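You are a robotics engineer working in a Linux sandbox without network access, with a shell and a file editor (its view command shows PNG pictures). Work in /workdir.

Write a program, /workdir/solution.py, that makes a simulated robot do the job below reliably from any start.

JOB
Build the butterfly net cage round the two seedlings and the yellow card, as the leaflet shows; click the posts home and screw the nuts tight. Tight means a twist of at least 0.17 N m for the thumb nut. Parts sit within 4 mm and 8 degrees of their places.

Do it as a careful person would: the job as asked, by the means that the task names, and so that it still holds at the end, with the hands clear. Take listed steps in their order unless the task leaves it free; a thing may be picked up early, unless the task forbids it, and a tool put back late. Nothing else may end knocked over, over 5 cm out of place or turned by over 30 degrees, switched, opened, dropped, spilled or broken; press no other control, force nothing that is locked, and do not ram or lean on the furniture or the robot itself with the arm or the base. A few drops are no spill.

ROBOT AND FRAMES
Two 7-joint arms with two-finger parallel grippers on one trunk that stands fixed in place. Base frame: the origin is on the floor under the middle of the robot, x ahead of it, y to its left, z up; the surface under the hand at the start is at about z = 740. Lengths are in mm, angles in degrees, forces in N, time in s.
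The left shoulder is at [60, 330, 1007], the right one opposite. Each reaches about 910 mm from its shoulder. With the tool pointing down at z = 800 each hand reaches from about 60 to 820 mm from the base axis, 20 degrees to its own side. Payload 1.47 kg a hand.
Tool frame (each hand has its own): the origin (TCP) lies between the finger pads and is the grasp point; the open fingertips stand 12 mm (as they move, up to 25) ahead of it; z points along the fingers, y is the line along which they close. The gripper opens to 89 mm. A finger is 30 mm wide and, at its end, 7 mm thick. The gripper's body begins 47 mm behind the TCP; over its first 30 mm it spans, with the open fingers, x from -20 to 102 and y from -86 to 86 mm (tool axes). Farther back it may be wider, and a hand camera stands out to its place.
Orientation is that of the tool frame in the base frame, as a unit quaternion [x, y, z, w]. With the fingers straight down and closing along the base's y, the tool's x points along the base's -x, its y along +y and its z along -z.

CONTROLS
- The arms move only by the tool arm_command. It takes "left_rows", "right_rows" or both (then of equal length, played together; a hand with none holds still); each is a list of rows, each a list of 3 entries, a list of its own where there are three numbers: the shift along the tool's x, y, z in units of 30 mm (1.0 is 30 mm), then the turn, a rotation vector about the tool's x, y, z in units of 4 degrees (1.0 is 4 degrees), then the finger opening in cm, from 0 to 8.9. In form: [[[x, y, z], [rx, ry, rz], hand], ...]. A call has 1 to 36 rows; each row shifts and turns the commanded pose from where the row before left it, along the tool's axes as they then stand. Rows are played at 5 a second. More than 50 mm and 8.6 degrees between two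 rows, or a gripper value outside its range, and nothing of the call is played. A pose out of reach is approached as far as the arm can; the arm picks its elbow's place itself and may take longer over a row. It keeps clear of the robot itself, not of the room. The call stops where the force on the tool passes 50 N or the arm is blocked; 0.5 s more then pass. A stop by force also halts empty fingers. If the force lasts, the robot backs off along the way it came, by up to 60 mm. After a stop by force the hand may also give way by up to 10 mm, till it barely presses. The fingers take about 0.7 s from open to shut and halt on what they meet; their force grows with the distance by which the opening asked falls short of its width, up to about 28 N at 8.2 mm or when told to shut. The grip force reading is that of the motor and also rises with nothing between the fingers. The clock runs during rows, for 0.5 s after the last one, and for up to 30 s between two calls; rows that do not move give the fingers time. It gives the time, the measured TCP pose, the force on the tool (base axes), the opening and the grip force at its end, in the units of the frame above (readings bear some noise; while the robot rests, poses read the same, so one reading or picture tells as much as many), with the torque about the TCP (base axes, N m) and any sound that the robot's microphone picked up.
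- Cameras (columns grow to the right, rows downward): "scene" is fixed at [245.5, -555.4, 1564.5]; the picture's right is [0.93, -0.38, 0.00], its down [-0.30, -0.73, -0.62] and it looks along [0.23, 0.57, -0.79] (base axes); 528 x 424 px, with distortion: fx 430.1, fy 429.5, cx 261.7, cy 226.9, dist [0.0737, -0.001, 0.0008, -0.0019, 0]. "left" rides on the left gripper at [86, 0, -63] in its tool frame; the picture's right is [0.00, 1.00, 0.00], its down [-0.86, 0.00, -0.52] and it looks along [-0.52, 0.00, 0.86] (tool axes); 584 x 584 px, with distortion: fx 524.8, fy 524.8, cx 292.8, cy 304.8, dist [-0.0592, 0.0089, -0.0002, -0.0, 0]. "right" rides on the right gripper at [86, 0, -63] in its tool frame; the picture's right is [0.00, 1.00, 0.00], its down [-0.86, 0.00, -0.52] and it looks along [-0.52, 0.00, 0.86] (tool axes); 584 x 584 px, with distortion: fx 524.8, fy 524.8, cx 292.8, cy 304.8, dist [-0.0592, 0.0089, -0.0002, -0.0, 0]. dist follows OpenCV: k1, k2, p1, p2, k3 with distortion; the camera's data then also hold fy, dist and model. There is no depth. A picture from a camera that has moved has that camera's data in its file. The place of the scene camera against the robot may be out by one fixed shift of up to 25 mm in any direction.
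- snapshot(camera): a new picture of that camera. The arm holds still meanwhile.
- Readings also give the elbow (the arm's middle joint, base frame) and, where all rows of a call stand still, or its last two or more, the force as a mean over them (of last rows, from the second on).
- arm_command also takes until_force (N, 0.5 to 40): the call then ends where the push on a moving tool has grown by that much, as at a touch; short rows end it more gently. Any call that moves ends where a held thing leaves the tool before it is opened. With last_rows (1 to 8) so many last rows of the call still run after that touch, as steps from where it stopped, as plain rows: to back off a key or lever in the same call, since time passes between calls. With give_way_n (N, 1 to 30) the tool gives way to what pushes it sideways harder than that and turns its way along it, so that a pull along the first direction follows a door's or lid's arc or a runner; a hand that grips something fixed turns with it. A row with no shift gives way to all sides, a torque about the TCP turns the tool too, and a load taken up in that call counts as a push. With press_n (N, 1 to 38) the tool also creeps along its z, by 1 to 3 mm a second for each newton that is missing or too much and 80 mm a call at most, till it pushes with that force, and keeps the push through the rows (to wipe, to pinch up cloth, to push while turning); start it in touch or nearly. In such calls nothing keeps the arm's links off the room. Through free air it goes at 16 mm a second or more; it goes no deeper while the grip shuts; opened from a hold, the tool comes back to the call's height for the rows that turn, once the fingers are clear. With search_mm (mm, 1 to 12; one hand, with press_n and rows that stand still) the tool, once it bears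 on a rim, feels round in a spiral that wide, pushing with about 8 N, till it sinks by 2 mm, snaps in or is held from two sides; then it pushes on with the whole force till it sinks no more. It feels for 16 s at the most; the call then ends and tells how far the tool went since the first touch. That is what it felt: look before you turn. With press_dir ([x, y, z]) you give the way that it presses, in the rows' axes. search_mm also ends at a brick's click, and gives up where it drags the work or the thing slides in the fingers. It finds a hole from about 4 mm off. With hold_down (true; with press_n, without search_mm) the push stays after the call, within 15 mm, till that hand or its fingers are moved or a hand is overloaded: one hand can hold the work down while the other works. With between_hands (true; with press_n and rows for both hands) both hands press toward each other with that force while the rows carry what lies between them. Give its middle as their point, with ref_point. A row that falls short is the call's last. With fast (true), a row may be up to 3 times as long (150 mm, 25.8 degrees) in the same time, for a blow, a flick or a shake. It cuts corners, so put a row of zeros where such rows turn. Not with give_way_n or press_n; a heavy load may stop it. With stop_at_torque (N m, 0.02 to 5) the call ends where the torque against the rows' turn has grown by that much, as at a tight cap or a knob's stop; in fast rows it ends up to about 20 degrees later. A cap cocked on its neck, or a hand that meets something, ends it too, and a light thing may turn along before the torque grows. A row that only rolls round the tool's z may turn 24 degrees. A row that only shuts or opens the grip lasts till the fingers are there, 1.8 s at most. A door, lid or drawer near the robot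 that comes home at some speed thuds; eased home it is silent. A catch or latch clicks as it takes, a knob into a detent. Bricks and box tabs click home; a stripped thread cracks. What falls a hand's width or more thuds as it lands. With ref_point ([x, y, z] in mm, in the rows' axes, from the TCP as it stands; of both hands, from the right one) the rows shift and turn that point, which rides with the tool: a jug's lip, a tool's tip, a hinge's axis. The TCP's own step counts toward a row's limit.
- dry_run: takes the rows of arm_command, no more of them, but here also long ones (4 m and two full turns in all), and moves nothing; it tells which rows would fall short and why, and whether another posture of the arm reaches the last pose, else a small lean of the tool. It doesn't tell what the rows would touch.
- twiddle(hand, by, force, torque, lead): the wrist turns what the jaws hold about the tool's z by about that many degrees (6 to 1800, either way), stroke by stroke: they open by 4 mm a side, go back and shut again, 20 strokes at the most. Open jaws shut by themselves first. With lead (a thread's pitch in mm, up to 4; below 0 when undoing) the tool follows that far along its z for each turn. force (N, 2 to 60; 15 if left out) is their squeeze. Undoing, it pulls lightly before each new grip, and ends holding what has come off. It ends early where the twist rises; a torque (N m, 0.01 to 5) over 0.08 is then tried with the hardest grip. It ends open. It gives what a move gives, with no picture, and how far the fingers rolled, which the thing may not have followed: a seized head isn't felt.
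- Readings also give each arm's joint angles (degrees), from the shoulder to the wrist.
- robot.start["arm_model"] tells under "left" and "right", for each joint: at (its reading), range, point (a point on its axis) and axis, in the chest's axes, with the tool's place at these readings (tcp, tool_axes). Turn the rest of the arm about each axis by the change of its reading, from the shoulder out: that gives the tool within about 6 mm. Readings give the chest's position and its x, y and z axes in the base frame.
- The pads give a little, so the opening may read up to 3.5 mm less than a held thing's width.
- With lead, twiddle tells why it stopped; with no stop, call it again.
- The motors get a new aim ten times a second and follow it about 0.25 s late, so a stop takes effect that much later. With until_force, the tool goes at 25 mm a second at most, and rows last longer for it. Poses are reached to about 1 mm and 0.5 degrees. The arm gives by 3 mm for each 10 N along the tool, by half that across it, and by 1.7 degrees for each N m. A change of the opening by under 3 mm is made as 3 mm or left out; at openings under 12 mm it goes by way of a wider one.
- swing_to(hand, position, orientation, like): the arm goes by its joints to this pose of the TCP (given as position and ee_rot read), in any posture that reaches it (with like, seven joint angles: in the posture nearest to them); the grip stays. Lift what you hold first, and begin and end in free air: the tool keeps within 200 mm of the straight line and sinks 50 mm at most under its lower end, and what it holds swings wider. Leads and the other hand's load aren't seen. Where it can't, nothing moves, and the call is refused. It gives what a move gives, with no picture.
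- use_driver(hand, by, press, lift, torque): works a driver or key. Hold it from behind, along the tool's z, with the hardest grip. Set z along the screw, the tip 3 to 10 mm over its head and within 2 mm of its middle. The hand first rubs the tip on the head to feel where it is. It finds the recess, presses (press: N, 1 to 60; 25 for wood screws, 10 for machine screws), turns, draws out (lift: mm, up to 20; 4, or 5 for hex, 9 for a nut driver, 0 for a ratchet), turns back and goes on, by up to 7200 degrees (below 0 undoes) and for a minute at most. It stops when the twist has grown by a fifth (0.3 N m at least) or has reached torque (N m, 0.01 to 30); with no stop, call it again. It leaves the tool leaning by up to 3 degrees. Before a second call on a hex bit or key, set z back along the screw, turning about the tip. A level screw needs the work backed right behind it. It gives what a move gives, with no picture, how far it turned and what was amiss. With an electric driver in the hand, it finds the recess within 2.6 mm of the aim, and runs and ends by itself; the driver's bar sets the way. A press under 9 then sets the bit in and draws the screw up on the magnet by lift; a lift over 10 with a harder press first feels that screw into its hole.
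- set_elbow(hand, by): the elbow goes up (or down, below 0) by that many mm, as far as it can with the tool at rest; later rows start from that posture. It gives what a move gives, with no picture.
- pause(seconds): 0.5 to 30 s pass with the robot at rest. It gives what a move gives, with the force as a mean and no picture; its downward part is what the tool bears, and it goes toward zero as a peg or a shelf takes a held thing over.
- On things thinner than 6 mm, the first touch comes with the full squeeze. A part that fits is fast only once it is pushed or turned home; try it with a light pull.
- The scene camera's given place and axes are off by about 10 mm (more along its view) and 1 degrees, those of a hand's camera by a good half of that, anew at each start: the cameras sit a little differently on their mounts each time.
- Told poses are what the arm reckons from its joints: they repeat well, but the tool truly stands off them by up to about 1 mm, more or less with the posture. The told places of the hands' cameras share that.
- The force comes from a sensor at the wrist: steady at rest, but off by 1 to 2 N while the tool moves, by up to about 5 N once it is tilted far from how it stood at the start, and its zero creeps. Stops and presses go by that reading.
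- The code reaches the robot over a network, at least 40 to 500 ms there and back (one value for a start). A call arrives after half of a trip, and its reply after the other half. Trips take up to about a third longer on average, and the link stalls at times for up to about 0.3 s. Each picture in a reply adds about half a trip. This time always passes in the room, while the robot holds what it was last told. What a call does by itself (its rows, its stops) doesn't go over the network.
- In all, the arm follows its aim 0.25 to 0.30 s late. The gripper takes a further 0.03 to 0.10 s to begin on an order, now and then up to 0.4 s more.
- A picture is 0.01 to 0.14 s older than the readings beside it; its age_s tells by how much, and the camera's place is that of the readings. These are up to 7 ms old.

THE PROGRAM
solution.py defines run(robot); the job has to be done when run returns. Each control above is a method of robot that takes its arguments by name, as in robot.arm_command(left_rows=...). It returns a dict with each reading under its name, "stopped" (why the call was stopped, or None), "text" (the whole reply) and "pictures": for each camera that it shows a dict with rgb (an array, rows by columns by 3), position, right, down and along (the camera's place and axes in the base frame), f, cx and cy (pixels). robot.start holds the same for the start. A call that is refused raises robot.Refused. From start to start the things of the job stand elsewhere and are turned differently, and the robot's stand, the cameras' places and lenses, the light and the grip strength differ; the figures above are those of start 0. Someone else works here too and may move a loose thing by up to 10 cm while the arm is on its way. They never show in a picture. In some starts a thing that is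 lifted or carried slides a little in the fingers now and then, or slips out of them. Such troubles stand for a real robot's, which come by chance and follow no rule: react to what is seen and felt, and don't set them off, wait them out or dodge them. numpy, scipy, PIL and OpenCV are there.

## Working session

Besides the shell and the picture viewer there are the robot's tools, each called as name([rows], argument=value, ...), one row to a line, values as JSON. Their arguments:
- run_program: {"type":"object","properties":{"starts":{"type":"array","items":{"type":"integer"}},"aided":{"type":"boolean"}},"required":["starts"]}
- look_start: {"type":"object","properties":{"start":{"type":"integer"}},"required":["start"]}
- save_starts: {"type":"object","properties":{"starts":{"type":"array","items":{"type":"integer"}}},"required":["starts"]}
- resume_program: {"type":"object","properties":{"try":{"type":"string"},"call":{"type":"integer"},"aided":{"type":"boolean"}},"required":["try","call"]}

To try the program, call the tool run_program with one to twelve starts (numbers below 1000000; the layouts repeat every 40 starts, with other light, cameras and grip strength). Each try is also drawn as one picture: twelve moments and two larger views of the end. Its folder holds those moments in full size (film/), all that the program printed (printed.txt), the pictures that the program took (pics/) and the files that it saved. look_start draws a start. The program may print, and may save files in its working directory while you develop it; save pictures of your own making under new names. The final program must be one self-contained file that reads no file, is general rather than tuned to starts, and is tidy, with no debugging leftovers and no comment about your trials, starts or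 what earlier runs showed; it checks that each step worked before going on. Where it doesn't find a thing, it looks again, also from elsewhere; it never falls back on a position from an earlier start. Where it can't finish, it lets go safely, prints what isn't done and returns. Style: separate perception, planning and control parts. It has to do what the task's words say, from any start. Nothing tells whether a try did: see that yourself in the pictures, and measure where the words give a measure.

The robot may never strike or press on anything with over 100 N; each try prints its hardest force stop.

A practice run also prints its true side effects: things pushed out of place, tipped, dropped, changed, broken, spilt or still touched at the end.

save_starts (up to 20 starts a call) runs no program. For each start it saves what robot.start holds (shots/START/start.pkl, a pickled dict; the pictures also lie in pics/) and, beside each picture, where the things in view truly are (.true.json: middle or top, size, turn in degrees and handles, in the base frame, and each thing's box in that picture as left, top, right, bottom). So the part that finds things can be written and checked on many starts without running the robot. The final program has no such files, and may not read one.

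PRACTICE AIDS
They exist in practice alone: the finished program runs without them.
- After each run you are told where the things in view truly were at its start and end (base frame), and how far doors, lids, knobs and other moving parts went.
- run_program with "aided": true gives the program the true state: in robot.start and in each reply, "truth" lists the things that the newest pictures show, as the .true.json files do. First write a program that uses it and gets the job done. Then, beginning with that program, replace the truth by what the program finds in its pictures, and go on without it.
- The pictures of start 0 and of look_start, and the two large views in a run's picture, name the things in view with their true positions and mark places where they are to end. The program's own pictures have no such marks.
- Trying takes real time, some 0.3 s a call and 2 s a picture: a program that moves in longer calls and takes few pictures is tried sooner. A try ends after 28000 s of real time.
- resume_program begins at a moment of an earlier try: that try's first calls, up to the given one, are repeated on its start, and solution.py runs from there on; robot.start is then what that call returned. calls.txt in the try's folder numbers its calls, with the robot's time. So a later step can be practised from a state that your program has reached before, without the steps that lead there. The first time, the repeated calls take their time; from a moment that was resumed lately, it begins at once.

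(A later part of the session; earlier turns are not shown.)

```bash
cd /workdir && cat src/a_head.py src/b_kit.py
```

```text
"""Build the butterfly net cage round the two seedlings and the yellow card.

The file has six parts: geometry, the kit (shapes and seats), perception (hand cameras),
planning (grasps and paths), control (arms) and the job (the leaflet's steps).
Lengths are in mm, angles in degrees, forces in N. A pose is a 4 x 4 matrix.
"""
import itertools
from contextlib import suppress
from dataclasses import dataclass, field, replace
from functools import cached_property, lru_cache

import cv2
import numpy as np
from scipy import ndimage
from scipy.spatial.transform import Rotation


# ======================================================================================
# Geometry
# ======================================================================================

LAST, DEBUG = {}, False  # dev
UP = np.array([0.0, 0.0, 1.0])
TOOL_DOWN = np.diag([-1.0, 1.0, -1.0, 1.0])


def shift(x=0.0, y=0.0, z=0.0):
    pose = np.eye(4)
    pose[:3, 3] = x, y, z
    return pose


def turn(x=0.0, y=0.0, z=0.0):
    """The pose of a turn about the origin, given as a rotation vector."""
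    pose = np.eye(4)
    pose[:3, :3] = cv2.Rodrigues(np.radians(np.array([x, y, z], float)))[0]
    return pose


def inverse(pose):
    result = np.eye(4)
    result[:3, :3] = pose[:3, :3].T
    result[:3, 3] = -pose[:3, :3].T @ pose[:3, 3]
    return result


def rigid(pose):
    """A pose rid of rounding errors."""
    return shift(*pose[:3, 3]) @ turn(*turn_of(pose))


def apply(pose, points):
    return np.asarray(points, float) @ pose[:3, :3].T + pose[:3, 3]


def place_of(pose):
    return pose[:3, 3]


def turn_of(pose):
    """The rotation vector of a pose."""
    return np.degrees(Rotation.from_matrix(pose[:3, :3]).as_rotvec())


def turned_about(point, rotation, pose):
    """The pose after a turn (rotation vector) about a point."""
    return shift(*point) @ turn(*rotation) @ shift(*-np.asarray(point, float)) @ pose


def heading(vector):
    return np.degrees(np.arctan2(vector[1], vector[0]))


def angle_between(first, second):
    return np.degrees(np.arctan2(np.linalg.norm(np.cross(first, second)), np.dot(first, second)))


def tilt_of(pose):
    return angle_between(pose[:3, 2], UP)


def wrapped(angle, period=360.0):
    return (angle + period / 2) % period - period / 2


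def unit(vectors):
    return vectors / np.maximum(np.linalg.norm(vectors, axis=-1, keepdims=True), 1e-9)


def distance(first, second):
    """How far apart the origins of two poses are."""
    return float(np.linalg.norm(place_of(first) - place_of(second)))


def swing_between(first, second):
    """The rotation vector of the shortest turn from one direction to another."""
    return unit(np.cross(first, second)) * angle_between(first, second)


def attitude(yaw, lean=0.0):
    """A tool pointing down. At yaw 180 its camera is on the +x side; a lean below 0 raises it."""
    return turn(z=yaw) @ turn(y=-lean) @ TOOL_DOWN


def yaw_and_swing(tool):
    """Split a tool's orientation into a yaw about the vertical and a swing away from it."""
    swing = swing_between(-UP, tool[:3, 2])
    return heading((turn(*-swing) @ tool @ TOOL_DOWN)[:3, 0]), swing


# ======================================================================================
# The kit: shapes of the parts and of the hand, and the parts' seats on the base
# ======================================================================================

def oblong(length, width, x=0.0, y=0.0):
    return np.array([[1, 1], [-1, 1], [-1, -1], [1, -1]]) * [length / 2, width / 2] + [x, y]


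def circle(diameter, x=0.0, y=0.0, sides=20):
    angles = np.arange(sides) * 2 * np.pi / sides
    return np.column_stack([np.cos(angles), np.sin(angles)]) * diameter / 2 + [x, y]


def level(ring, z):
    return np.column_stack([ring, np.full(len(ring), float(z))])


class Solid:
    """A convex prism or frustum along z. One without a tint is in the way, but hides nothing."""

    def __init__(self, ring, low, high, tint=None, top_ring=None):
        self.tint = tint
        self.bottom, self.top = level(ring, low), level(ring if top_ring is None else top_ring, high)
        self.corners = np.vstack([self.bottom, self.top])
        self.sides = unit(np.cross(np.roll(self.bottom, -1, 0) - self.bottom, self.top - self.bottom))
        self.planes = np.vstack([np.column_stack([self.sides, -np.sum(self.sides * self.bottom, 1)]),
                                 [0, 0, 1, -high], [0, 0, -1, low]])

    def skin(self, spacing):
        """Points all over the surface."""
        def between(first, second):
            count = int(np.ceil(np.linalg.norm(first - second, axis=-1).max() / spacing)) + 1
            return np.linspace(first, second, count).reshape(-1, 3)

        faces = []
        for i in range(len(self.sides)):
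            count = int(np.ceil(max(np.linalg.norm(ring[i - 1] - ring[i])
                                    for ring in (self.bottom, self.top)) / spacing)) + 1
            low, high = (np.linspace(ring[i - 1], ring[i], count) for ring in (self.bottom, self.top))
            faces += [between(low, high), between(low, self.bottom.mean(0) + 0 * low),
                      between(high, self.top.mean(0) + 0 * high)]
        points = np.vstack(faces)
        return points[np.unique(np.round(points / (0.5 * spacing)), axis=0, return_index=True)[1]]


class Shape:
    """Solids, and edge points that can be found in pictures.

    An edge point shows when just one of its two faces looks at the camera. Its tint names the
    mix of colours that is higher on the inner side of the edge.
    """

    def __init__(self, spacing=4.0):
        self.spacing = spacing
        self.solids = []
        self.edges = np.zeros((0, 5, 3))      # point, tangent, outward, first face, second face
        self.tints = np.zeros(0, dtype=object)
        self.owners = np.zeros(0, dtype=int)

    @cached_property
    def box(self):
        corners = np.vstack([solid.corners for solid in self.solids])
        low, high = corners.min(0), corners.max(0)
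        return Solid(oblong(*(high - low)[:2], *(high + low)[:2] / 2), low[2], high[2])

    @cached_property
    def skin(self):
        return np.vstack([solid.skin(3.0 if np.ptp(solid.corners, axis=0).max() < 50 else 7.0)
                          for solid in self.solids])

    def add_edge(self, start, end, outward, tint, faces=(UP, -UP), owner=-1, trim=1.0):
        start, end = np.asarray(start, float), np.asarray(end, float)
        length = np.linalg.norm(end - start)
        count = max(1, int(round(length / self.spacing)))
        trim = min(trim, length / 4)
        tangent = (end - start) / length
        steps = trim + (np.arange(count) + 0.5) / count * (length - 2 * trim)
        rows = [[start + step * tangent, tangent, outward, *faces] for step in steps]
        self.edges = np.concatenate([self.edges, np.array(rows, float)])
        self.tints = np.concatenate([self.tints, [tint] * count])
        self.owners = np.concatenate([self.owners, [owner] * count])

    def add_solid(self, ring, low, high, tint=None, top_ring=None, outline=""):
        """Outline says which of the solid's edges are looked for: sides, top, bottom."""
        solid = Solid(ring, low, high, tint, top_ring)
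        for i, side in enumerate(solid.sides):
            j = (i + 1) % len(solid.sides)
            for name, start, end, other in (("sides", solid.bottom[j], solid.top[j], solid.sides[j]),
                                            ("top", solid.top[i], solid.top[j], UP),
                                            ("bottom", solid.bottom[i], solid.bottom[j], -UP)):
                if name in outline:
                    self.add_edge(start, end, side + other, tint, (side, other), len(self.solids))
        self.solids.append(solid)
        return self

    def add_patch(self, ring, z, tint, trim=1.0):
        """A hole or a spot of another colour on a level face."""
        points = level(ring, z)
        for start, end in zip(points, np.roll(points, -1, 0)):
            self.add_edge(start, end, unit(np.cross(end - start, UP)), tint, trim=trim)
        return self

    def add_cross_edges(self, length, width, z, tint, outward=1, faces=lambda end: (end, -UP)):
        """Short edges across both ends of a sheet, with points enough to count."""
        for x, y in itertools.product((-length / 2, length / 2), np.linspace(-0.25, 0.25, 4) * width):
            end = np.array([np.sign(x), 0, 0])
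            self.add_edge((x, y - 0.1, z), (x, y + 0.1, z), outward * end - 0.2 * UP, tint, faces(end))
        return self

    def add_strip(self, length, width, z, tint):
        """The narrow top of a sheet."""
        return self.add_cross_edges(length, width, z, tint, faces=lambda end: (UP, -UP)).add_patch(oblong(length, width), z, tint)


ALL_EDGES = "sides top bottom"
CORNERS = [(x, y) for x in (-95.0, 95.0) for y in (-60.0, 60.0)]
BASE_HEIGHT, BOARD_HEIGHT = 18.0, 10.0
SINK = 13.0                       # depth of the slot and the recesses
PEG, POST_BODY, STUD = 11.5, 100.0, 15.5
CARD_HEIGHT, POT_HEIGHT, PANEL_HEIGHT, ROOF_PLATE, KNOB_TOP, NUT_HEIGHT = 78.0, 47.0, 99.0, 4.0, 25.0, 15.0


def base_shape():
    """Origin in the middle of the top face, x along the long side. Parts have theirs at the foot."""
    shape = Shape(4.0).add_solid(oblong(230, 160), -BASE_HEIGHT, 0, "dark")
    top = level(oblong(230, 160), 0)
    for start, end in zip(top, np.roll(top, -1, 0)):
        side = unit(np.cross(end - start, UP))
        shape.add_edge(start, end, side, "dark", (UP, side), 0, trim=10)
        shape.add_edge(start, end, side, "light", (UP, 0.15 * UP - side), 0, trim=10)
    shape.spacing = 3.0
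    for x, y in CORNERS:
        shape.add_patch(oblong(14.4, 14.4, x, y), 0, "dark")
    for x in (-47, 47):
        shape.add_patch(circle(40.7, x, sides=36), 0, "dark")
    return shape.add_patch(oblong(3.9, 46), 0, "dark")


def card_shape(held=False):
    shape = Shape(3.0).add_solid(oblong(45, 3), 4.8, CARD_HEIGHT, "yellow", outline="sides")
    shape.add_solid(oblong(37, 3), 0, 4.8, "yellow", oblong(45, 3)).add_cross_edges(45, 3, 4.8, "yellow")
    if held:
        return shape.add_cross_edges(45, 3, CARD_HEIGHT, "white")
    return shape.add_strip(45, 3, CARD_HEIGHT, "bright")


def whole_card_shape():
    shape = Shape(3.0).add_solid(oblong(45, 3), 4.8, CARD_HEIGHT, "yellow", outline="sides top")
    return shape.add_solid(oblong(38, 3), 0, 4.8, "yellow", oblong(45, 3), "sides bottom")


def seedling_shape():
    shape = Shape(3.0)
    shape.add_solid(circle(34, sides=36), 0, POT_HEIGHT - 4, "clay", circle(48, sides=36), "sides bottom")
    shape.add_solid(circle(51, sides=36), POT_HEIGHT - 4, POT_HEIGHT, "clay", outline="top bottom")
    return shape.add_solid(circle(30, sides=12), 60, 88, None, circle(58, sides=12))


def post_shape():
    shape = Shape(3.0).add_solid(oblong(13.6, 13.6), 0, PEG, "green", outline="sides bottom")
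    shape.add_solid(oblong(11, 11), PEG, PEG + POST_BODY, "green")
    for x, y in oblong(13.8, 13.8):
        shape.add_solid(oblong(8.2, 8.2, x, y), PEG, PEG + POST_BODY, "green", outline=ALL_EDGES)
    return shape.add_solid(circle(6, sides=12), PEG + POST_BODY, PEG + POST_BODY + STUD, "dark")


def panel_shape(length):
    shape = Shape(4.0).add_solid(oblong(length, 4), 0, PANEL_HEIGHT - 8, "white")
    shape.add_solid(oblong(length, 4), PANEL_HEIGHT - 8, PANEL_HEIGHT, "white", oblong(length - 5, 4))
    return shape.add_strip(length - 5, 4, PANEL_HEIGHT, "white")


def held_panel_shape(length):
    """A panel as the hand that holds it sees it: edge on, with the seams of its frame."""
    shape = Shape(4.0).add_solid(oblong(length, 4), 4, PANEL_HEIGHT - 8, "white", outline="sides")
    shape.add_solid(oblong(length, 4), PANEL_HEIGHT - 8, PANEL_HEIGHT, "white", oblong(length - 5, 4), "sides")
    shape.add_patch(oblong(length - 5, 4), PANEL_HEIGHT, "white").add_cross_edges(length, 4, 4, "white")
    for outward in (1, -1):
        shape.add_cross_edges(length - 22.2 + 0.4 * outward, 4, PANEL_HEIGHT, "dark", outward, lambda end: (UP, -UP))
    return shape


def whole_panel_shape(length):
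    """A panel's frame, inside and out."""
    shape = Shape(5.0)
    for low in (0, PANEL_HEIGHT - 13):
        shape.add_solid(oblong(length - 2, 4), low, low + 13, "pale", outline="top bottom")
    for x in (-1, 1):
        shape.add_solid(oblong(11, 4, x * (length - 11) / 2), 6, PANEL_HEIGHT - 6, "pale", outline="sides")
    return shape


def roof_shape():
    shape = Shape(5.0).add_solid(oblong(218, 148), 0, ROOF_PLATE, "white")
    shape.add_patch(oblong(218, 148), ROOF_PLATE, "white", trim=8)
    for x in (-45.9, 45.9):
        shape.add_patch(oblong(73.3, 95.4, x), ROOF_PLATE, "dark")
    for x, y in CORNERS:
        shape.add_patch(circle(7.5, x, y, sides=10), ROOF_PLATE, "dark")
    return shape.add_solid(circle(24.6), KNOB_TOP - 12, KNOB_TOP, "green", outline="sides top")


def nut_shape():
    shape = Shape(2.0).add_solid(circle(14.6), 0, 4, "dark", outline="sides bottom")
    shape.add_solid(circle(24.3, sides=30), 4, NUT_HEIGHT, "dark", outline=ALL_EDGES)
    for z in (0, NUT_HEIGHT):
        shape.add_patch(circle(6.3, sides=12), z, "dark")
    return shape


def block(ring, low, high):
    return Shape().add_solid(ring, low, high, "dark")


@dataclass(frozen=True, eq=False)
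class Look:
    """How a part that stands or lies in some way looks from above."""
    mark: str                   # the colour that gives it away,
    outline: np.ndarray         # the area that has this colour
    height: float               # and that area's height over the ground
    period: float               # the least turn that leaves the outline the same; 0 if round
    poses: tuple                # the part's possible poses, from the ground under the outline
    hole: np.ndarray = None


@dataclass(frozen=True, eq=False)
class Kind:
    name: str
    shape: Shape
    period: float               # the least turn about its axis that leaves it the same; 0 if round
    middle: float               # the height of its middle
    looks: tuple
    holder: Shape = None        # what it stands in before it is used
    held_shape: Shape = None    # its shape from close by, if more of it shows then
    whole_shape: Shape = None   # its shape from any side, if it may come to lie anyhow


def tumbled(middle, height, tilts):
    """Poses of a part that is tilted in any direction, with its middle at a height."""
    return tuple(shift(z=height) @ turn(z=yaw) @ turn(y=tilt) @ shift(z=-middle)
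                 for tilt in tilts for yaw in range(0, 360, 30 if 0 < tilt < 180 else 360))


def panel_kind(name, length):
    look = Look("white", oblong(length - 5, 4), PANEL_HEIGHT, 180, (shift(),))
    return Kind(name, panel_shape(length), 180, PANEL_HEIGHT / 2, (look,), block(oblong(length + 8, 12), 0, 22),
                held_panel_shape(length), whole_panel_shape(length))


BASE = Kind("base", base_shape(), 180, 0, (Look("wood", oblong(230, 160), BASE_HEIGHT, 180, (shift(z=BASE_HEIGHT),)),))
CARD = Kind("yellow card", card_shape(), 180, 39,
            (Look("yellow", oblong(45, 4), 55, 180, (shift(),)),), block(oblong(53, 11), 0, 22),
            card_shape(held=True), whole_card_shape())
SEEDLING = Kind("seedling", seedling_shape(), 0, 26, (
    Look("clay", circle(52), POT_HEIGHT, 0, (shift(),), circle(44)),
    Look("clay", np.array([[23, 25], [-23, 17], [-23, -17], [23, -25]]), 22, 360,
         (shift(2, 0, 21) @ turn(y=80) @ shift(z=-26),))))
POST = Kind("corner post", post_shape(), 90, 62, (Look("green", oblong(22, 22), PEG + POST_BODY, 90, (shift(z=1),)),),
            block(oblong(25, 25), -1, 15), whole_shape=post_shape())
PANELS = SHORT_PANEL, LONG_PANEL = panel_kind("short panel", 108), panel_kind("long panel", 178)
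SHEETS = (CARD, *PANELS)
ROOF = Kind("roof", roof_shape(), 180, 2, (Look("white", oblong(218, 148), 12, 180, (shift(z=8), shift()), oblong(165, 95)),),
            block(oblong(12, 174, 68), -8, 0).add_solid(oblong(12, 174, -68), -8, 0, "dark"), whole_shape=roof_shape())
NUT = Kind("thumb nut", nut_shape(), 0, 9,
           (Look("grey", circle(23), 11, 0, (shift(), *tumbled(9, 10, (25, 55, 90, 135, 180)))),))

LEAFLET = [                     # what goes where on the base, in the order of the leaflet's steps
    (CARD, [shift(z=-SINK) @ turn(z=90)]),
    (SEEDLING, [shift(x, 0, -SINK) for x in (-47, 47)]),
    (POST, [shift(x, y, -PEG) for x, y in CORNERS]),
    (SHORT_PANEL, [shift(x) @ turn(z=90) for x in (-95, 95)]),
    (LONG_PANEL, [shift(0, y) for y in (-60, 60)]),
    (ROOF, [shift(z=POST_BODY)]),
    (NUT, [shift(x, y, POST_BODY + ROOF_PLATE) for x, y in CORNERS]),
]


def tip_depth(opening):
    """How far the fingertips stand ahead of the TCP."""
    return np.sqrt(55.0 ** 2 - (opening / 2 - 9) ** 2) - 29.6


@lru_cache(maxsize=None)
def hand_shape(opening):
    """The hand in the tool's frame, at an opening in whole mm."""
    shape, tip = Shape(), tip_depth(opening)
    for side in (1, -1):
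        def across(length, inner, outer):
            return oblong(length, outer - inner, 0, side * (opening + inner + outer) / 2)

        shape.add_solid(across(32, 0, 7), tip - 4, tip, "dark", across(26, 0, 7))
        shape.add_solid(across(32, 0, 7), tip - 48, tip - 4, "dark")
        shape.add_solid(across(15, 7, 15), tip - 48, tip - 9, "dark")
        shape.add_solid(across(36, 0, 43), tip - 72, tip - 42, "dark", across(32, 0, 20))
    shape.add_solid(oblong(36, 86 + opening), -77, -47)
    shape.add_solid(oblong(70, 94), -220, -47)
    shape.add_solid(oblong(70, 60, 68), -100, -47)
    return shape.add_solid(oblong(24, 60, -42), -125, -78)


def finger_outline(opening):
    """The edges of half-open fingers that the hand's own camera sees."""
    shape = Shape(1.0)
    for side in (1, -1):
        def point(x, y, z):
            return x, side * (opening / 2 + y), tip_depth(opening) + z

        shape.add_edge(point(15.45, 2, -2.2), point(15.45, 6.6, -2.2), UP, "dark", trim=0.5)
        shape.add_edge(point(15.95, 6.91, -6.66), point(15.95, 6.91, -17.66), (0, side, 0), "dark")
        shape.add_edge(point(5.5, 10.9, -9.31), point(5.5, 13.1, -9.31), UP, "dark", trim=0.5)
        shape.add_edge(point(7.23, 14.13, -14.66), point(7.23, 14.13, -32.66), (0, side, 0), "dark")
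    return shape
```

```bash
cd /workdir && cat src/g_job.py
```

```text
# ======================================================================================
# The job
# ======================================================================================

TABLE_HEIGHT = 740.0
RESTS = {"left": shift(330, 480, 1150) @ attitude(200), "right": shift(330, -430, 1150) @ attitude(160)}
SWEEP = [(540, 30), (540, 250), (540, -200), (400, 30), (680, 30)]        # where to look for the base
SURVEY = {"right": [(-45, -150), (40, -330), (-120, -330)],               # where to look round it
          "left": [(-45, 130), (40, 330), (-100, 250), (-100, 450)]}
ALL_ROUND = ((-60, 0), (0, -31), (0, -60), (60, 0))                       # turns and leans of views of one place
FINDING_ORDER = (ROOF, LONG_PANEL, SHORT_PANEL, CARD, POST, SEEDLING, NUT)
NEEDED = {kind: len(seats) for kind, seats in LEAFLET}
ATTEMPTS = 6
ATTEMPTS = 4  # dev


class Moved(Mishap):
    """A part is not where the plan took it to be."""


class Bench:
    """Both arms and the scene: getting about and looking."""

    def __init__(self, robot):
        self.link = Link(robot)
        self.arms = {side: Arm(self.link, side) for side in ("right", "left")}
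        self.scene = None

    def heights(self):
        if self.scene is None or self.scene.board is None:
            return Heights(blank_map(TABLE_HEIGHT + 60))
        return Heights.of(self.scene)

    def way_over(self, arm, goal, heights):
        outline = np.vstack([hand_shape(round(arm.opening)).skin, arm.load])
        return route(arm.side, arm.pose, goal, outline, heights, arm.slack)

    def travel(self, arm, goal):
        """Take a hand to above a pose, clear of everything."""
        lifted, *way = self.way_over(arm, goal, self.heights())
        if distance(arm.pose, lifted) > 1:
            arm.follow([lifted], rest=0)
        arm.follow(way, rest=0)

    def rest(self, arm):
        if distance(arm.pose, RESTS[arm.side]) > 20:
            self.travel(arm, RESTS[arm.side])
        if abs(arm.reading("joint angles")[2]) > 30:
            arm.swing_to(RESTS[arm.side])
            note("swung", arm.side, arm.reading("joint angles"))  # dev

    def unwind(self, arm, goal):
        """Bring a hand high up before a goal, by way of its resting place, with its shoulder unwound."""
        note("UNWIND", arm.side, arm.reading("joint angles").round(), len(arm.load))  # dev
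        self.rest(arm)
        outward = (place_of(goal) - SHOULDERS[arm.side])[:2]
        place = SHOULDERS[arm.side][:2] + unit(outward) * min(np.linalg.norm(outward), 500)
        arm.swing_to(shift(*place, 1100) @ attitude(easy_yaw(arm.side, place_of(goal))))
        note("unwound", arm.reading("joint angles").round())  # dev

    def make_room(self, arm):
        for other in self.arms.values():
            if other is not arm:
                self.rest(other)

    def go_over(self, arm, goal):
        """Travel with the other hand out of the way, unwinding the shoulder where it would get stuck."""
        self.make_room(arm)
        if WINDS_UP not in arm.dry_run(self.way_over(arm, goal, self.heights()) + [goal]):
            try:
                self.travel(arm, goal)
            except Mishap:
                if not arm.is_wound_up():
                    raise
            if not arm.is_wound_up():
                return
        self.unwind(arm, goal)
        self.travel(arm, goal)

    def go_to(self, arm, goal):
        self.go_over(arm, goal)
        arm.follow([goal])

    def look_at(self, arm, target, away, like=None, opening=OPEN):
        """A view of a point, or None if that hand cannot get one. Empty fingers move out of the picture."""
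        heights = self.heights()
        for tool in itertools.islice(viewpoints(arm.side, arm.eye, target, away, heights, like), 6):
            self.make_room(arm)
            if arm.reaches(self.way_over(arm, tool, heights) + [tool]):
                self.go_to(arm, tool)
                if arm.order != opening and not len(arm.load):
                    arm.set_fingers(opening)
                return arm.look()
        return None

    def nearest_arms(self, point):
        return sorted(self.arms.values(), key=lambda arm: np.linalg.norm(point - SHOULDERS[arm.side]))

    def any_look_at(self, target, away, first=None, like=None):
        for arm in [first] * bool(first) + self.nearest_arms(target):
            view = self.look_at(arm, target, away, like)
            if view:
                return view
        raise Mishap("no hand can look there")

    def learn_eye(self, arm):
        """Find the base with a hand's camera, and by it the camera's true place; returns the views."""
        inward = 1 if arm.side == "right" else -1
        targets = [np.array([x, y - 100 * inward, TABLE_HEIGHT]) for x, y in SWEEP]
        for number, target in enumerate(([place_of(self.scene.base)] if self.scene else []) + targets):
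            overview = self.look_at(arm, target, 540)
            base = overview and find_base(overview, TABLE_HEIGHT)
            if base is None:
                continue
            middle, views = place_of(base), []
            for away, by, lean, opening in ((430, 0, -31, OPEN), (280, 0, -31, 45), (280, 35, -15, 0)):
                yaw = easy_yaw(arm.side, middle) + inward * (by + wrapped(20 * number, 100))
                views.append(self.look_at(arm, middle, away, attitude(yaw, lean), opening))
            base = calibrate([views[1], views[0], views[2]], TABLE_HEIGHT) if all(views) else None
            note("calibrated", arm.side, LAST.get("shares"), base is not None and place_of(base), place_of(inverse(arm.eye.told_mount) @ arm.eye.mount))  # dev
            if base is not None:
                self.scene = Scene(base)
                return [overview, *views]
        raise Mishap(f"the {arm.side} camera does not find the base")

    def survey(self):
        """Find the base, the board and the parts."""
        for arm in self.arms.values():
            arm.swing_to(RESTS[arm.side])
            note("swung", arm.reading("joint angles"))  # dev
        views = []
        for arm in self.arms.values():
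            views += self.learn_eye(arm)
            for x, y in SURVEY[arm.side]:
                views.append(self.look_at(arm, place_of(self.scene.base) + [x, y, -BASE_HEIGHT], 480))
        views = [view for view in views if view]
        self.scene.board = find_board(views, self.scene.base)
        self.add_parts(views)

    def missing(self, kind):
        return (NEEDED[kind] - sum(part.kind is kind for part in self.scene.loose)
                - sum(entry[0] is kind for entry in self.scene.built))

    def add_parts(self, views):
        for kind in FINDING_ORDER:
            for part in find_parts(kind, views, self.scene, self.missing(kind)) if self.missing(kind) else []:
                self.add_part(part)

    def add_part(self, part):
        note("found", part.kind.name, part.middle, round(tilt_of(part.pose)))  # dev
        holder = part.kind.holder
        self.scene.loose.append(part)
        if holder and sum(shape is holder for shape, _ in self.scene.holders) < NEEDED[part.kind]:
            self.scene.holders.append((holder, part.pose))

    def search(self, kind, near, count=None, within=1000):
        """Look for missing parts on and round the board, beginning near a point; returns those found."""
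        count, board, found, looked_at = count or self.missing(kind), self.scene.board, [], []
        low, high = board.min(0), board.max(0)
        targets = [np.array([x, y, low[2]]) for x in (low[0] + 20, high[0] - 90)
                   for y in np.linspace(low[1] - 40, high[1] + 40, 6)]
        targets.sort(key=lambda target: np.linalg.norm(target - near))
        for target in [np.array([*near[:2], self.scene.ground(near)])] + targets:
            if (len(found) < count and np.linalg.norm((target - near)[:2]) < within
                    and all(np.linalg.norm(target - other) > 100 for other in looked_at)):
                looked_at.append(target)
                found += self.look_round(kind, target, count - len(found))
        return found

    def look_round(self, kind, place, count):
        """Look at a place from several sides, and add the parts of a kind that show there."""
        target, arm = np.array([*place[:2], self.scene.ground(place) + 20]), self.nearest_arms(place)[0]
        views = [self.look_at(arm, target, 400, attitude(easy_yaw(arm.side, target) + by, lean)) for by, lean in ALL_ROUND]
        views = [view for view in views if view]
        for view in views: keep(view, "round", self.scene, kind, shift(*target), None)  # dev
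        fallen = kind.whole_shape and len(views) > 1 and find_fallen(kind, views, self.scene, target)
        note("looked round", target, len(views), LAST.pop("fallen", None))  # dev
        parts = [fallen] if fallen else find_parts(kind, views, self.scene, count, True)
        for part in parts:
            self.add_part(part)
        return parts

    def examine(self, part, arm, like):
        """Look at a part from close by and correct its pose."""
        away = 260 if part.kind in (*PANELS, ROOF) or not is_upright(part) and part.kind is POST else 180
        top = apply(part.pose, [0, 0, HANDLING[part.kind].height])
        if tilt_of(part.pose) < 1:
            view = self.any_look_at(top, away, arm, like)
            pose, fit = best_pose(part, [view], self.scene, [part.pose], 4)
            note("examined", part.kind.name, fit, place_of(pose) - place_of(part.pose), turn_of(pose @ inverse(part.pose)))  # dev
            if fit.share > 0.7:
                part.pose = pose
                return
        views = [self.any_look_at(part.middle, away + 30, arm, attitude(easy_yaw(arm.side, top) + by, -5))
                 for by in (-55, 55)]
        if part.kind.whole_shape and tilt_of(part.pose) >= 1:
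            pose, fit = fit_fallen(part.kind, views, self.scene, part.pose, part)
        else:
            spot = shift(*part.middle[:2], self.scene.ground(part.middle)) @ turn(z=heading(part.pose[:3, 0]))
            others = [spot @ turn(z=by) @ pose for look in part.kind.looks for pose in look.poses
                      for by in (range(-12, 13, 3) if look.period else [0])]
            pose, fit = best_pose(part, views, self.scene, [part.pose, *others])
        note("examined twice", part.kind.name, fit, place_of(pose) - place_of(part.pose), tilt_of(pose))  # dev
        if fit.share < 0.6:
            self.scene.loose.remove(part)
            self.search(part.kind, part.middle)
            raise Moved(f"a {part.kind.name} is not where it was")
        part.pose = pose

    def locate_cage(self, view, others=()):
        """Correct the cage's pose from a view; returns whether the view showed it well enough."""
        results = [fit_cage(view, self.scene, self.scene.base, others)]
        if results[0][1].share < 0.75 or results[0][1].weakest < 0.5:
            results.append(search_cage(view, self.scene, 12, others))
        base, fit = max(results, key=lambda result: result[1].score)
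        note("cage", fit, place_of(base) - place_of(self.scene.base), turn_of(base @ inverse(self.scene.base))[2])  # dev
        least = 0.58 if distance(base, self.scene.base) < 4 else 0.72
        if fit.share < least or fit.weakest < least - 0.25 or fit.matched < 25:
            return False
        self.scene.base = base
        return True

    def find_cage(self, arm):
        """Look at the cage from high up, where it shows even if it was moved."""
        view = self.any_look_at(self.scene.cage_top().mean(0) + 30 * UP, 400, arm)
        if not self.locate_cage(view):
            base, fit = search_cage(view, self.scene, 110)
            note("cage far", fit, place_of(base) - place_of(self.scene.base))  # dev
            if fit.share > 0.5:
                self.scene.base = base

    def look_at_cage(self, arm, seat, away=260, like=None):
        """A view of a seat, with the cage's pose corrected by it."""
        for _ in range(2):
            view = self.any_look_at(place_of(self.scene.base @ seat), away, arm, like)
            if self.locate_cage(view):
                return view
            self.find_cage(arm)
            away, like = away + 80, None
        raise Mishap("the cage is not to be seen")


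class Builder:
    """Taking parts to their seats."""

    def __init__(self, bench):
        self.bench, self.scene = bench, bench.scene
        self.move = self.held = None        # the move under way, and its part's pose in the tool's frame
        self.failed = []                    # moves that did not work in this step
        self.unseen = []                    # parts that were put in, but are not to be seen in their seats

    @property
    def arm(self):
        return self.bench.arms[self.move.side]

    def can_do(self, move, heights):
        """Whether the robot says that the arm can fetch a part and bring it to its target."""
        arm, goal = self.bench.arms[move.side], self.scene.base @ move.target @ move.grasp
        self.bench.make_room(arm)
        outline = np.vstack([hand_shape(30).skin, apply(inverse(move.grasp), move.part.kind.shape.skin)])
        there = self.bench.way_over(arm, move.pick, heights)
        onward = route(move.side, move.pick, goal, outline, heights, move.how.depth)
        return arm.reaches([*there, move.pick], [*onward, shift(z=move.drop) @ goal])

    def choose(self, found):
        """The first of some moves that the arm can do; those like one that failed come last."""
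        heights, turned_down, put_off = self.bench.heights(), [], []
        for move in found:
            if any(map(move.starts_like, self.failed)):
                put_off.append(move)
            elif len(turned_down) < 25 and not any(map(move.is_like, turned_down)):
                if self.can_do(move, heights):
                    return move
                turned_down.append(move)
        return next((move for move in put_off[:10] if self.can_do(move, heights)), None)

    def holds(self):
        how = self.move.how
        return max(0.4 * how.width, how.width - (3 if how.squeeze else 6)) < self.arm.opening < how.width + 4

    def check_hold(self):
        if not self.holds():
            raise Mishap(f"the {self.move.part.kind.name} is not in the fingers")

    def hold(self, held):
        """Note the held part's pose in the tool's frame, or None for an empty hand."""
        self.held, arm, skin = held, self.arm, self.move.part.kind.shape.skin
        arm.load, arm.slack = (np.zeros((0, 3)), 0) if held is None else (apply(held, skin), self.move.how.depth)

    def reach_down(self, arm, goal, careful):
        """Take open fingers down to a pose, the last mm of the way by feel."""
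        if is_askew(goal):
            above = goal @ shift(z=-careful)
            self.bench.go_over(arm, above)
        else:
            self.bench.go_over(arm, goal)
            above = shift(z=min(arm.pose[2, 3] - goal[2, 3], careful)) @ goal
        arm.follow([above])
< truncated lines 301-353 >
...   self.check_hold()
        view = arm.look()
        held, fit = fit_held(kind, view, self.held, arm.slack)
        note("held", fit, place_of(self.move.grasp @ held), turn_of(self.move.grasp @ held), arm.opening)  # dev
        keep(view, "hover", self.scene, kind, self.held, self.move.target)  # dev
        if fit.share > 0.5:
            self.hold(held)
        return view

    def aim(self, entry):
        """Hover over a seat, and make sure of where the cage stands."""
        kind, view = self.move.part.kind, self.hover(entry)
        if kind is not ROOF and not self.bench.locate_cage(view, [(kind.shape, view.tool @ self.held)]):
            self.bench.find_cage(self.arm)
            view = self.hover(entry)
            self.bench.locate_cage(view, [(kind.shape, view.tool @ self.held)])

    def come_down_to(self, height, force):
        """Bring the held part down from where it hovers to a height over its target, unless it bears before."""
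        arm, start = self.arm, shift(z=height) @ self.goal()
        above = [shift(z=z) @ start for z in np.arange(self.height_left() - height, 0, -4)]
        arm.follow([next((pose for pose in above if in_reach(arm.side, pose)), start)])
        if not arm.feel_to(start, force, 5.0) or distance(arm.pose, start) < 3:
            arm.settle(start)

    def sink(self, step):
        """Go on straight down until the held part bears, or is low enough to be let go."""
        lowest = shift(z=(self.move.drop or -3) - self.height_left()) @ self.arm.pose
        self.arm.feel_to(lowest, self.move.how.push, step)
        note("lowered", self.height_left(), self.arm.reading("force"), place_of(self.arm.pose) - place_of(self.goal()))  # dev

    def plug_in(self, entry):
        """Lower the held part, and feel round for the way in if it lands on a rim."""
        how, drop = self.move.how, self.move.drop
        self.come_down_to(entry + 3, how.push)
        self.arm.feel_to(shift(z=drop or -3) @ self.goal(), how.push, 2.0)
        note("lowered", self.height_left(), self.arm.reading("force"), place_of(self.arm.pose) - place_of(self.goal()))  # dev
        if self.height_left() > drop + how.inside:
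            self.arm.press(8, rows=2, search_mm=4)
            note("searched", self.height_left(), place_of(self.arm.pose) - place_of(self.goal()))  # dev
            if self.height_left() > drop + how.inside / 2 and self.move.part.kind is not NUT:
                self.sink(3.0)

    def poke_in(self, entry):
        """Try a part at and beside its place until it passes the rim. A firm push on one end would swing a panel."""
        arm, how = self.arm, self.move.how
        clear, force = (entry + STUD + 4, 2.5) if self.move.part.kind in PANELS else (entry + 3, how.push)
        self.come_down_to(clear, force)
        for offset in how.pokes:
            aim = self.scene.base @ self.move.target @ shift(*offset) @ inverse(self.held)
            if self.height_left() < clear - 1:
                arm.follow([shift(z=clear - self.height_left()) @ arm.pose])
            arm.settle(shift(z=clear) @ aim)
            arm.feel_to(shift(z=max(entry - 12, 0)) @ aim, force, 2.5)
            note("poked", self.height_left(), offset)  # dev
            if self.height_left() < entry - 0.7 * force:
                break
        else:
            return
        for _ in range(3):
            self.sink(4.0 if self.height_left() > 10 else 2.0)
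            if self.height_left() < self.move.drop + how.inside / 2:
                return
            arm.press(force, rows=5, give_way_n=1)
            note("pressed", self.height_left(), arm.reading("force"))  # dev

    def insert(self, entry, approach):
        """Set the held part into its target."""
        kind, drop, inside = self.move.part.kind, self.move.drop, self.move.how.inside
        for _ in range(3):
            approach(entry)
            if self.move.how.pokes:
                self.poke_in(entry)
            else:
                self.plug_in(entry)
            if 3 < self.height_left() < inside and not drop:
                self.arm.press(6, give_way_n=1.5)
                note("pressed", self.height_left(), self.arm.reading("force"))  # dev
            self.check_hold()
            if self.height_left() < drop + inside:
                return
        raise Mishap(f"the {kind.name} does not go in")

    def let_go(self):
        self.arm.set_fingers(self.move.opening)
        self.hold(None)

    def click_home(self, snaps):
        """Push a post that is held in its socket until it clicks. Its stud bears on the palm."""
        arm, link = self.arm, self.bench.link
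        home = (self.scene.base @ self.move.target @ self.move.grasp)[2, 3]
        if link.snaps == snaps:
            arm.feel_to(shift(z=home - 35 - arm.pose[2, 3]) @ arm.pose, 34 - max(arm.reading("force")[2], 0), 1.5)
            note("pushed", self.height_left(), arm.reading("force"), link.snaps - snaps)  # dev
        if link.snaps == snaps and arm.pose[2, 3] < home - 18:
            raise Mishap("a post gives way in the fingers")
        if link.snaps == snaps:
            arm.press(38, 15, give_way_n=1.5)
            note("pressed", self.height_left(), arm.reading("force"), link.snaps - snaps)  # dev
        if link.snaps == snaps:
            arm.feel_to(shift(z=-4) @ arm.pose, 8, 0.5)
            note("pushed", self.height_left(), arm.reading("force"), link.snaps - snaps)  # dev
        if abs(arm.reading("force")[2]) > 8:
            arm.unload()
        if link.snaps == snaps:
            raise Mishap("a post does not click home")

    def set_down(self):
        """Stand the held part on the board, or in its holder."""
        kind = self.move.part.kind
        self.insert(kind.holder.box.top[0, 2] + 1 if kind.holder else 6, self.hover)
        self.let_go()
        self.scene.loose.append(Part(kind, self.scene.base @ self.move.target))

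    def drag(self, parts, is_good):
        """Slide one of some parts to where is_good holds; returns whether one could be."""
        for part in parts:
            for side, tool, offset in drags(self.scene, part, is_good):
                arm = self.bench.arms[side]
                self.bench.make_room(arm)
                if arm.reaches(self.bench.way_over(arm, tool, self.bench.heights()), [tool, shift(*offset) @ tool]):
                    note("drag", side, offset, yaw_and_swing(tool))  # dev
                    arm.set_fingers(0)
                    self.bench.go_to(arm, shift(z=12) @ tool)
                    self.scene.loose.remove(part)
                    if arm.feel_to(shift(z=-12) @ tool, 3, 2.0):
                        arm.wipe(offset, 4)
                    note("dragged", place_of(arm.pose) - place_of(tool), arm.reading("force"))  # dev
                    self.bench.search(part.kind, part.middle + offset)
                    return True
        return False

    def relocate(self, parts, is_good):
        """Get one of some parts to a place for which is_good holds, or nearer to that."""
        if parts[0].kind in SHEETS and self.drag(parts, is_good):
            return
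        for look_again, part in itertools.product((False, True), parts):
            if look_again:
                self.bench.examine(part, self.bench.nearest_arms(part.middle)[0], None)
            move = self.choose(interim_moves(self.scene, part, is_good))
            if move:
                self.take(move)
                self.set_down()
                return
        if not self.drag(parts, can_be_picked):
            raise Mishap(f"no {parts[0].kind.name} can be got at")

    def put_back(self):
        """Put the held part back where it was, or look for it if it fell."""
        part = self.move.part
        if self.holds():
            self.move = replace(self.move, target=inverse(self.scene.base) @ self.move.pick @ inverse(self.move.grasp), drop=0.0)
            try:
                return self.set_down()
            except Mishap as mishap:
                print(f"Putting it back failed: {mishap}.")
                note("PUT BACK FAILED", mishap)  # dev
        where = place_of(self.arm.pose @ self.held)
        if self.holds():
            self.arm.feel_to(shift(z=self.scene.ground(where) - where[2]) @ self.arm.pose, 4, 5.0)
        self.let_go()
        self.bench.search(part.kind, where)

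    def recover(self):
        """After a mishap, get both hands empty and clear of the work."""
        try:
            if self.held is not None:
                self.put_back()
            for arm in self.bench.arms.values():
                if arm.opening > arm.order + 1.5:
                    arm.set_fingers(min(arm.opening + 15, OPEN))
                self.bench.rest(arm)
        except Mishap as mishap:
            print(f"Getting clear failed: {mishap}.")
            note("RECOVER FAILED", mishap)  # dev

    def attempt(self, step, *arguments):
        """Try a step until it is done; it returns False when it only came nearer to that."""
        self.failed, effort = [], 0.0
        while effort < ATTEMPTS:
            try:
                if step(*arguments):
                    return
                effort += 0.4
            except Moved as mishap:
                print(f"Planning again: {mishap}.")
                note("MOVED", mishap)  # dev
                effort += 0.4
            except Mishap as mishap:
                print(f"Trying again: {mishap}.")
                note("MISHAP", mishap)  # dev
                effort += 1
                self.failed += [self.move] * bool(self.move)
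                self.recover()
        raise Mishap("a step does not succeed")

    def loose(self, kind):
        if not any(part.kind is kind for part in self.scene.loose):
            self.bench.search(kind, place_of(self.scene.base))
        parts = [part for part in self.scene.loose if part.kind is kind]
        if not parts:
            raise Mishap(f"a {kind.name} is not to be found")
        return parts

    def fill_seat(self, kind, seat):
        """Put a part into a seat; returns False if one had to be stood elsewhere first."""
        def plan(parts):
            return self.choose(moves_to_seat(self.scene, parts, seat))

        parts = self.loose(kind)
        for part in parts:
            if kind is not POST and is_at(part, self.scene.base @ seat):
                self.scene.loose.remove(part)
                self.scene.built.append((kind, seat))
                return True
        move = plan([part for part in parts if not is_upright(part)]) or plan(filter(is_upright, parts))
        if not move:
            self.relocate(parts, lambda scene, part: moves_to_seat(scene, [part], seat))
            return False
        if kind is ROOF:
            self.bench.look_at_cage(self.bench.arms[move.side], seat, 330, self.scene.base @ move.target @ move.grasp)
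        self.take(move)
        snaps = self.bench.link.snaps
        self.insert(HANDLING[kind].entry, self.aim)
        if kind is POST:
            self.click_home(snaps)
        self.let_go()
        self.scene.built.append((kind, seat))
        return True

    def check_seat(self, kind, seat):
        """Look whether a part sits in its seat. If it is seen elsewhere, the seat counts as empty."""
        top = seat @ shift(z=HANDLING[kind].height)
        for like in (self.arm.pose @ turn(y=-15), None):
            view = self.bench.look_at_cage(self.arm, top, 330 if kind is ROOF else 240, like)
            off, fit = fit_seated(kind, seat, view, self.scene)
            note("seated", kind.name, fit, place_of(off), turn_of(off))  # dev
            keep(view, "seated", self.scene, kind, None, seat)  # dev
            if fit.share > (0.3 if kind is SEEDLING else 0.55) and np.linalg.norm(place_of(off)[:2]) < 3.5:
                return
        if self.bench.search(kind, place_of(self.scene.base @ seat), 1, 330):
            self.vacate(seat)
            raise Mishap(f"the {kind.name} has not stayed in its seat")
        self.unseen.append(kind)

    def vacate(self, seat):
        self.scene.built = [entry for entry in self.scene.built if entry[1] is not seat]

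    def tighten(self, seat):
        """Screw a nut down until it is tight."""
        for side, grasp, angle in stroke_plans(self.scene, seat)[:300:10]:
            arm, start = self.bench.arms[side], self.scene.base @ seat @ grasp
            arc = [turned_about(place_of(self.scene.base @ seat), (0, 0, -by), start) for by in range(0, angle + 1, 18)]
            self.bench.make_room(arm)
            if arm.reaches(self.bench.way_over(arm, start, self.bench.heights()), arc):
                break
        else:
            raise Mishap("no hand can turn a nut")
        self.bench.look_at_cage(arm, seat @ shift(z=NUT_HEIGHT), 200, start)
        axis, start = place_of(self.scene.base @ seat), self.scene.base @ seat @ grasp
        note("tighten", side, angle, yaw_and_swing(start))  # dev
        arm.set_fingers(HANDLING[NUT].wide)
        self.reach_down(arm, start, 25)
        screwing = Screwing(arm, axis, start, angle)
        tight = screwing.run()
        note("tight", tight, screwing.twist())  # dev
        if not tight:
            raise Mishap("a nut does not get tight")

    def complete_seat(self, kind, seat):
        if not any(entry[1] is seat for entry in self.scene.built) and not self.fill_seat(kind, seat):
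            return False
        self.check_seat(kind, seat)
        if kind is NUT:
            self.tighten(seat)
        return True

    def lay_out_nuts(self):
        """Stand a nut elsewhere if the finished cage would be in the way of taking it."""
        self.bench.search(NUT, place_of(self.scene.base))
        awkward = [part for part in self.scene.loose if part.kind is NUT and not stays_handy(self.scene, part)]
        if awkward:
            self.relocate(awkward, stays_handy)
        return not awkward

    def build(self):
        for kind, seats in LEAFLET:
            if kind is POST:
                with suppress(Mishap):      # a nut that cannot be got at now gets more tries in its turn
                    self.attempt(self.lay_out_nuts)
            for seat in sorted(seats, key=lambda seat: -(self.scene.base @ seat)[0, 3]):
                self.unseen = []
                self.attempt(self.complete_seat, kind, seat)
                if not self.unseen:
                    yield kind


def run(robot):
    bench, left_to_do = Bench(robot), dict(NEEDED)
    start_dev(bench)  # dev
    try:
        bench.survey()
        for kind in Builder(bench).build():
            left_to_do[kind] -= 1
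    except Mishap as mishap:
        print(f"Giving up: {mishap}.")
    for arm in bench.arms.values():
        try:
            bench.rest(arm)
        except Mishap as mishap:
            print(f"Not at rest: {mishap}.")
    undone = [f"{count} x {kind.name}" for kind, count in left_to_do.items() if count]
    print(f"Not done: {', '.join(undone)}." if undone else "The cage is built.")
```

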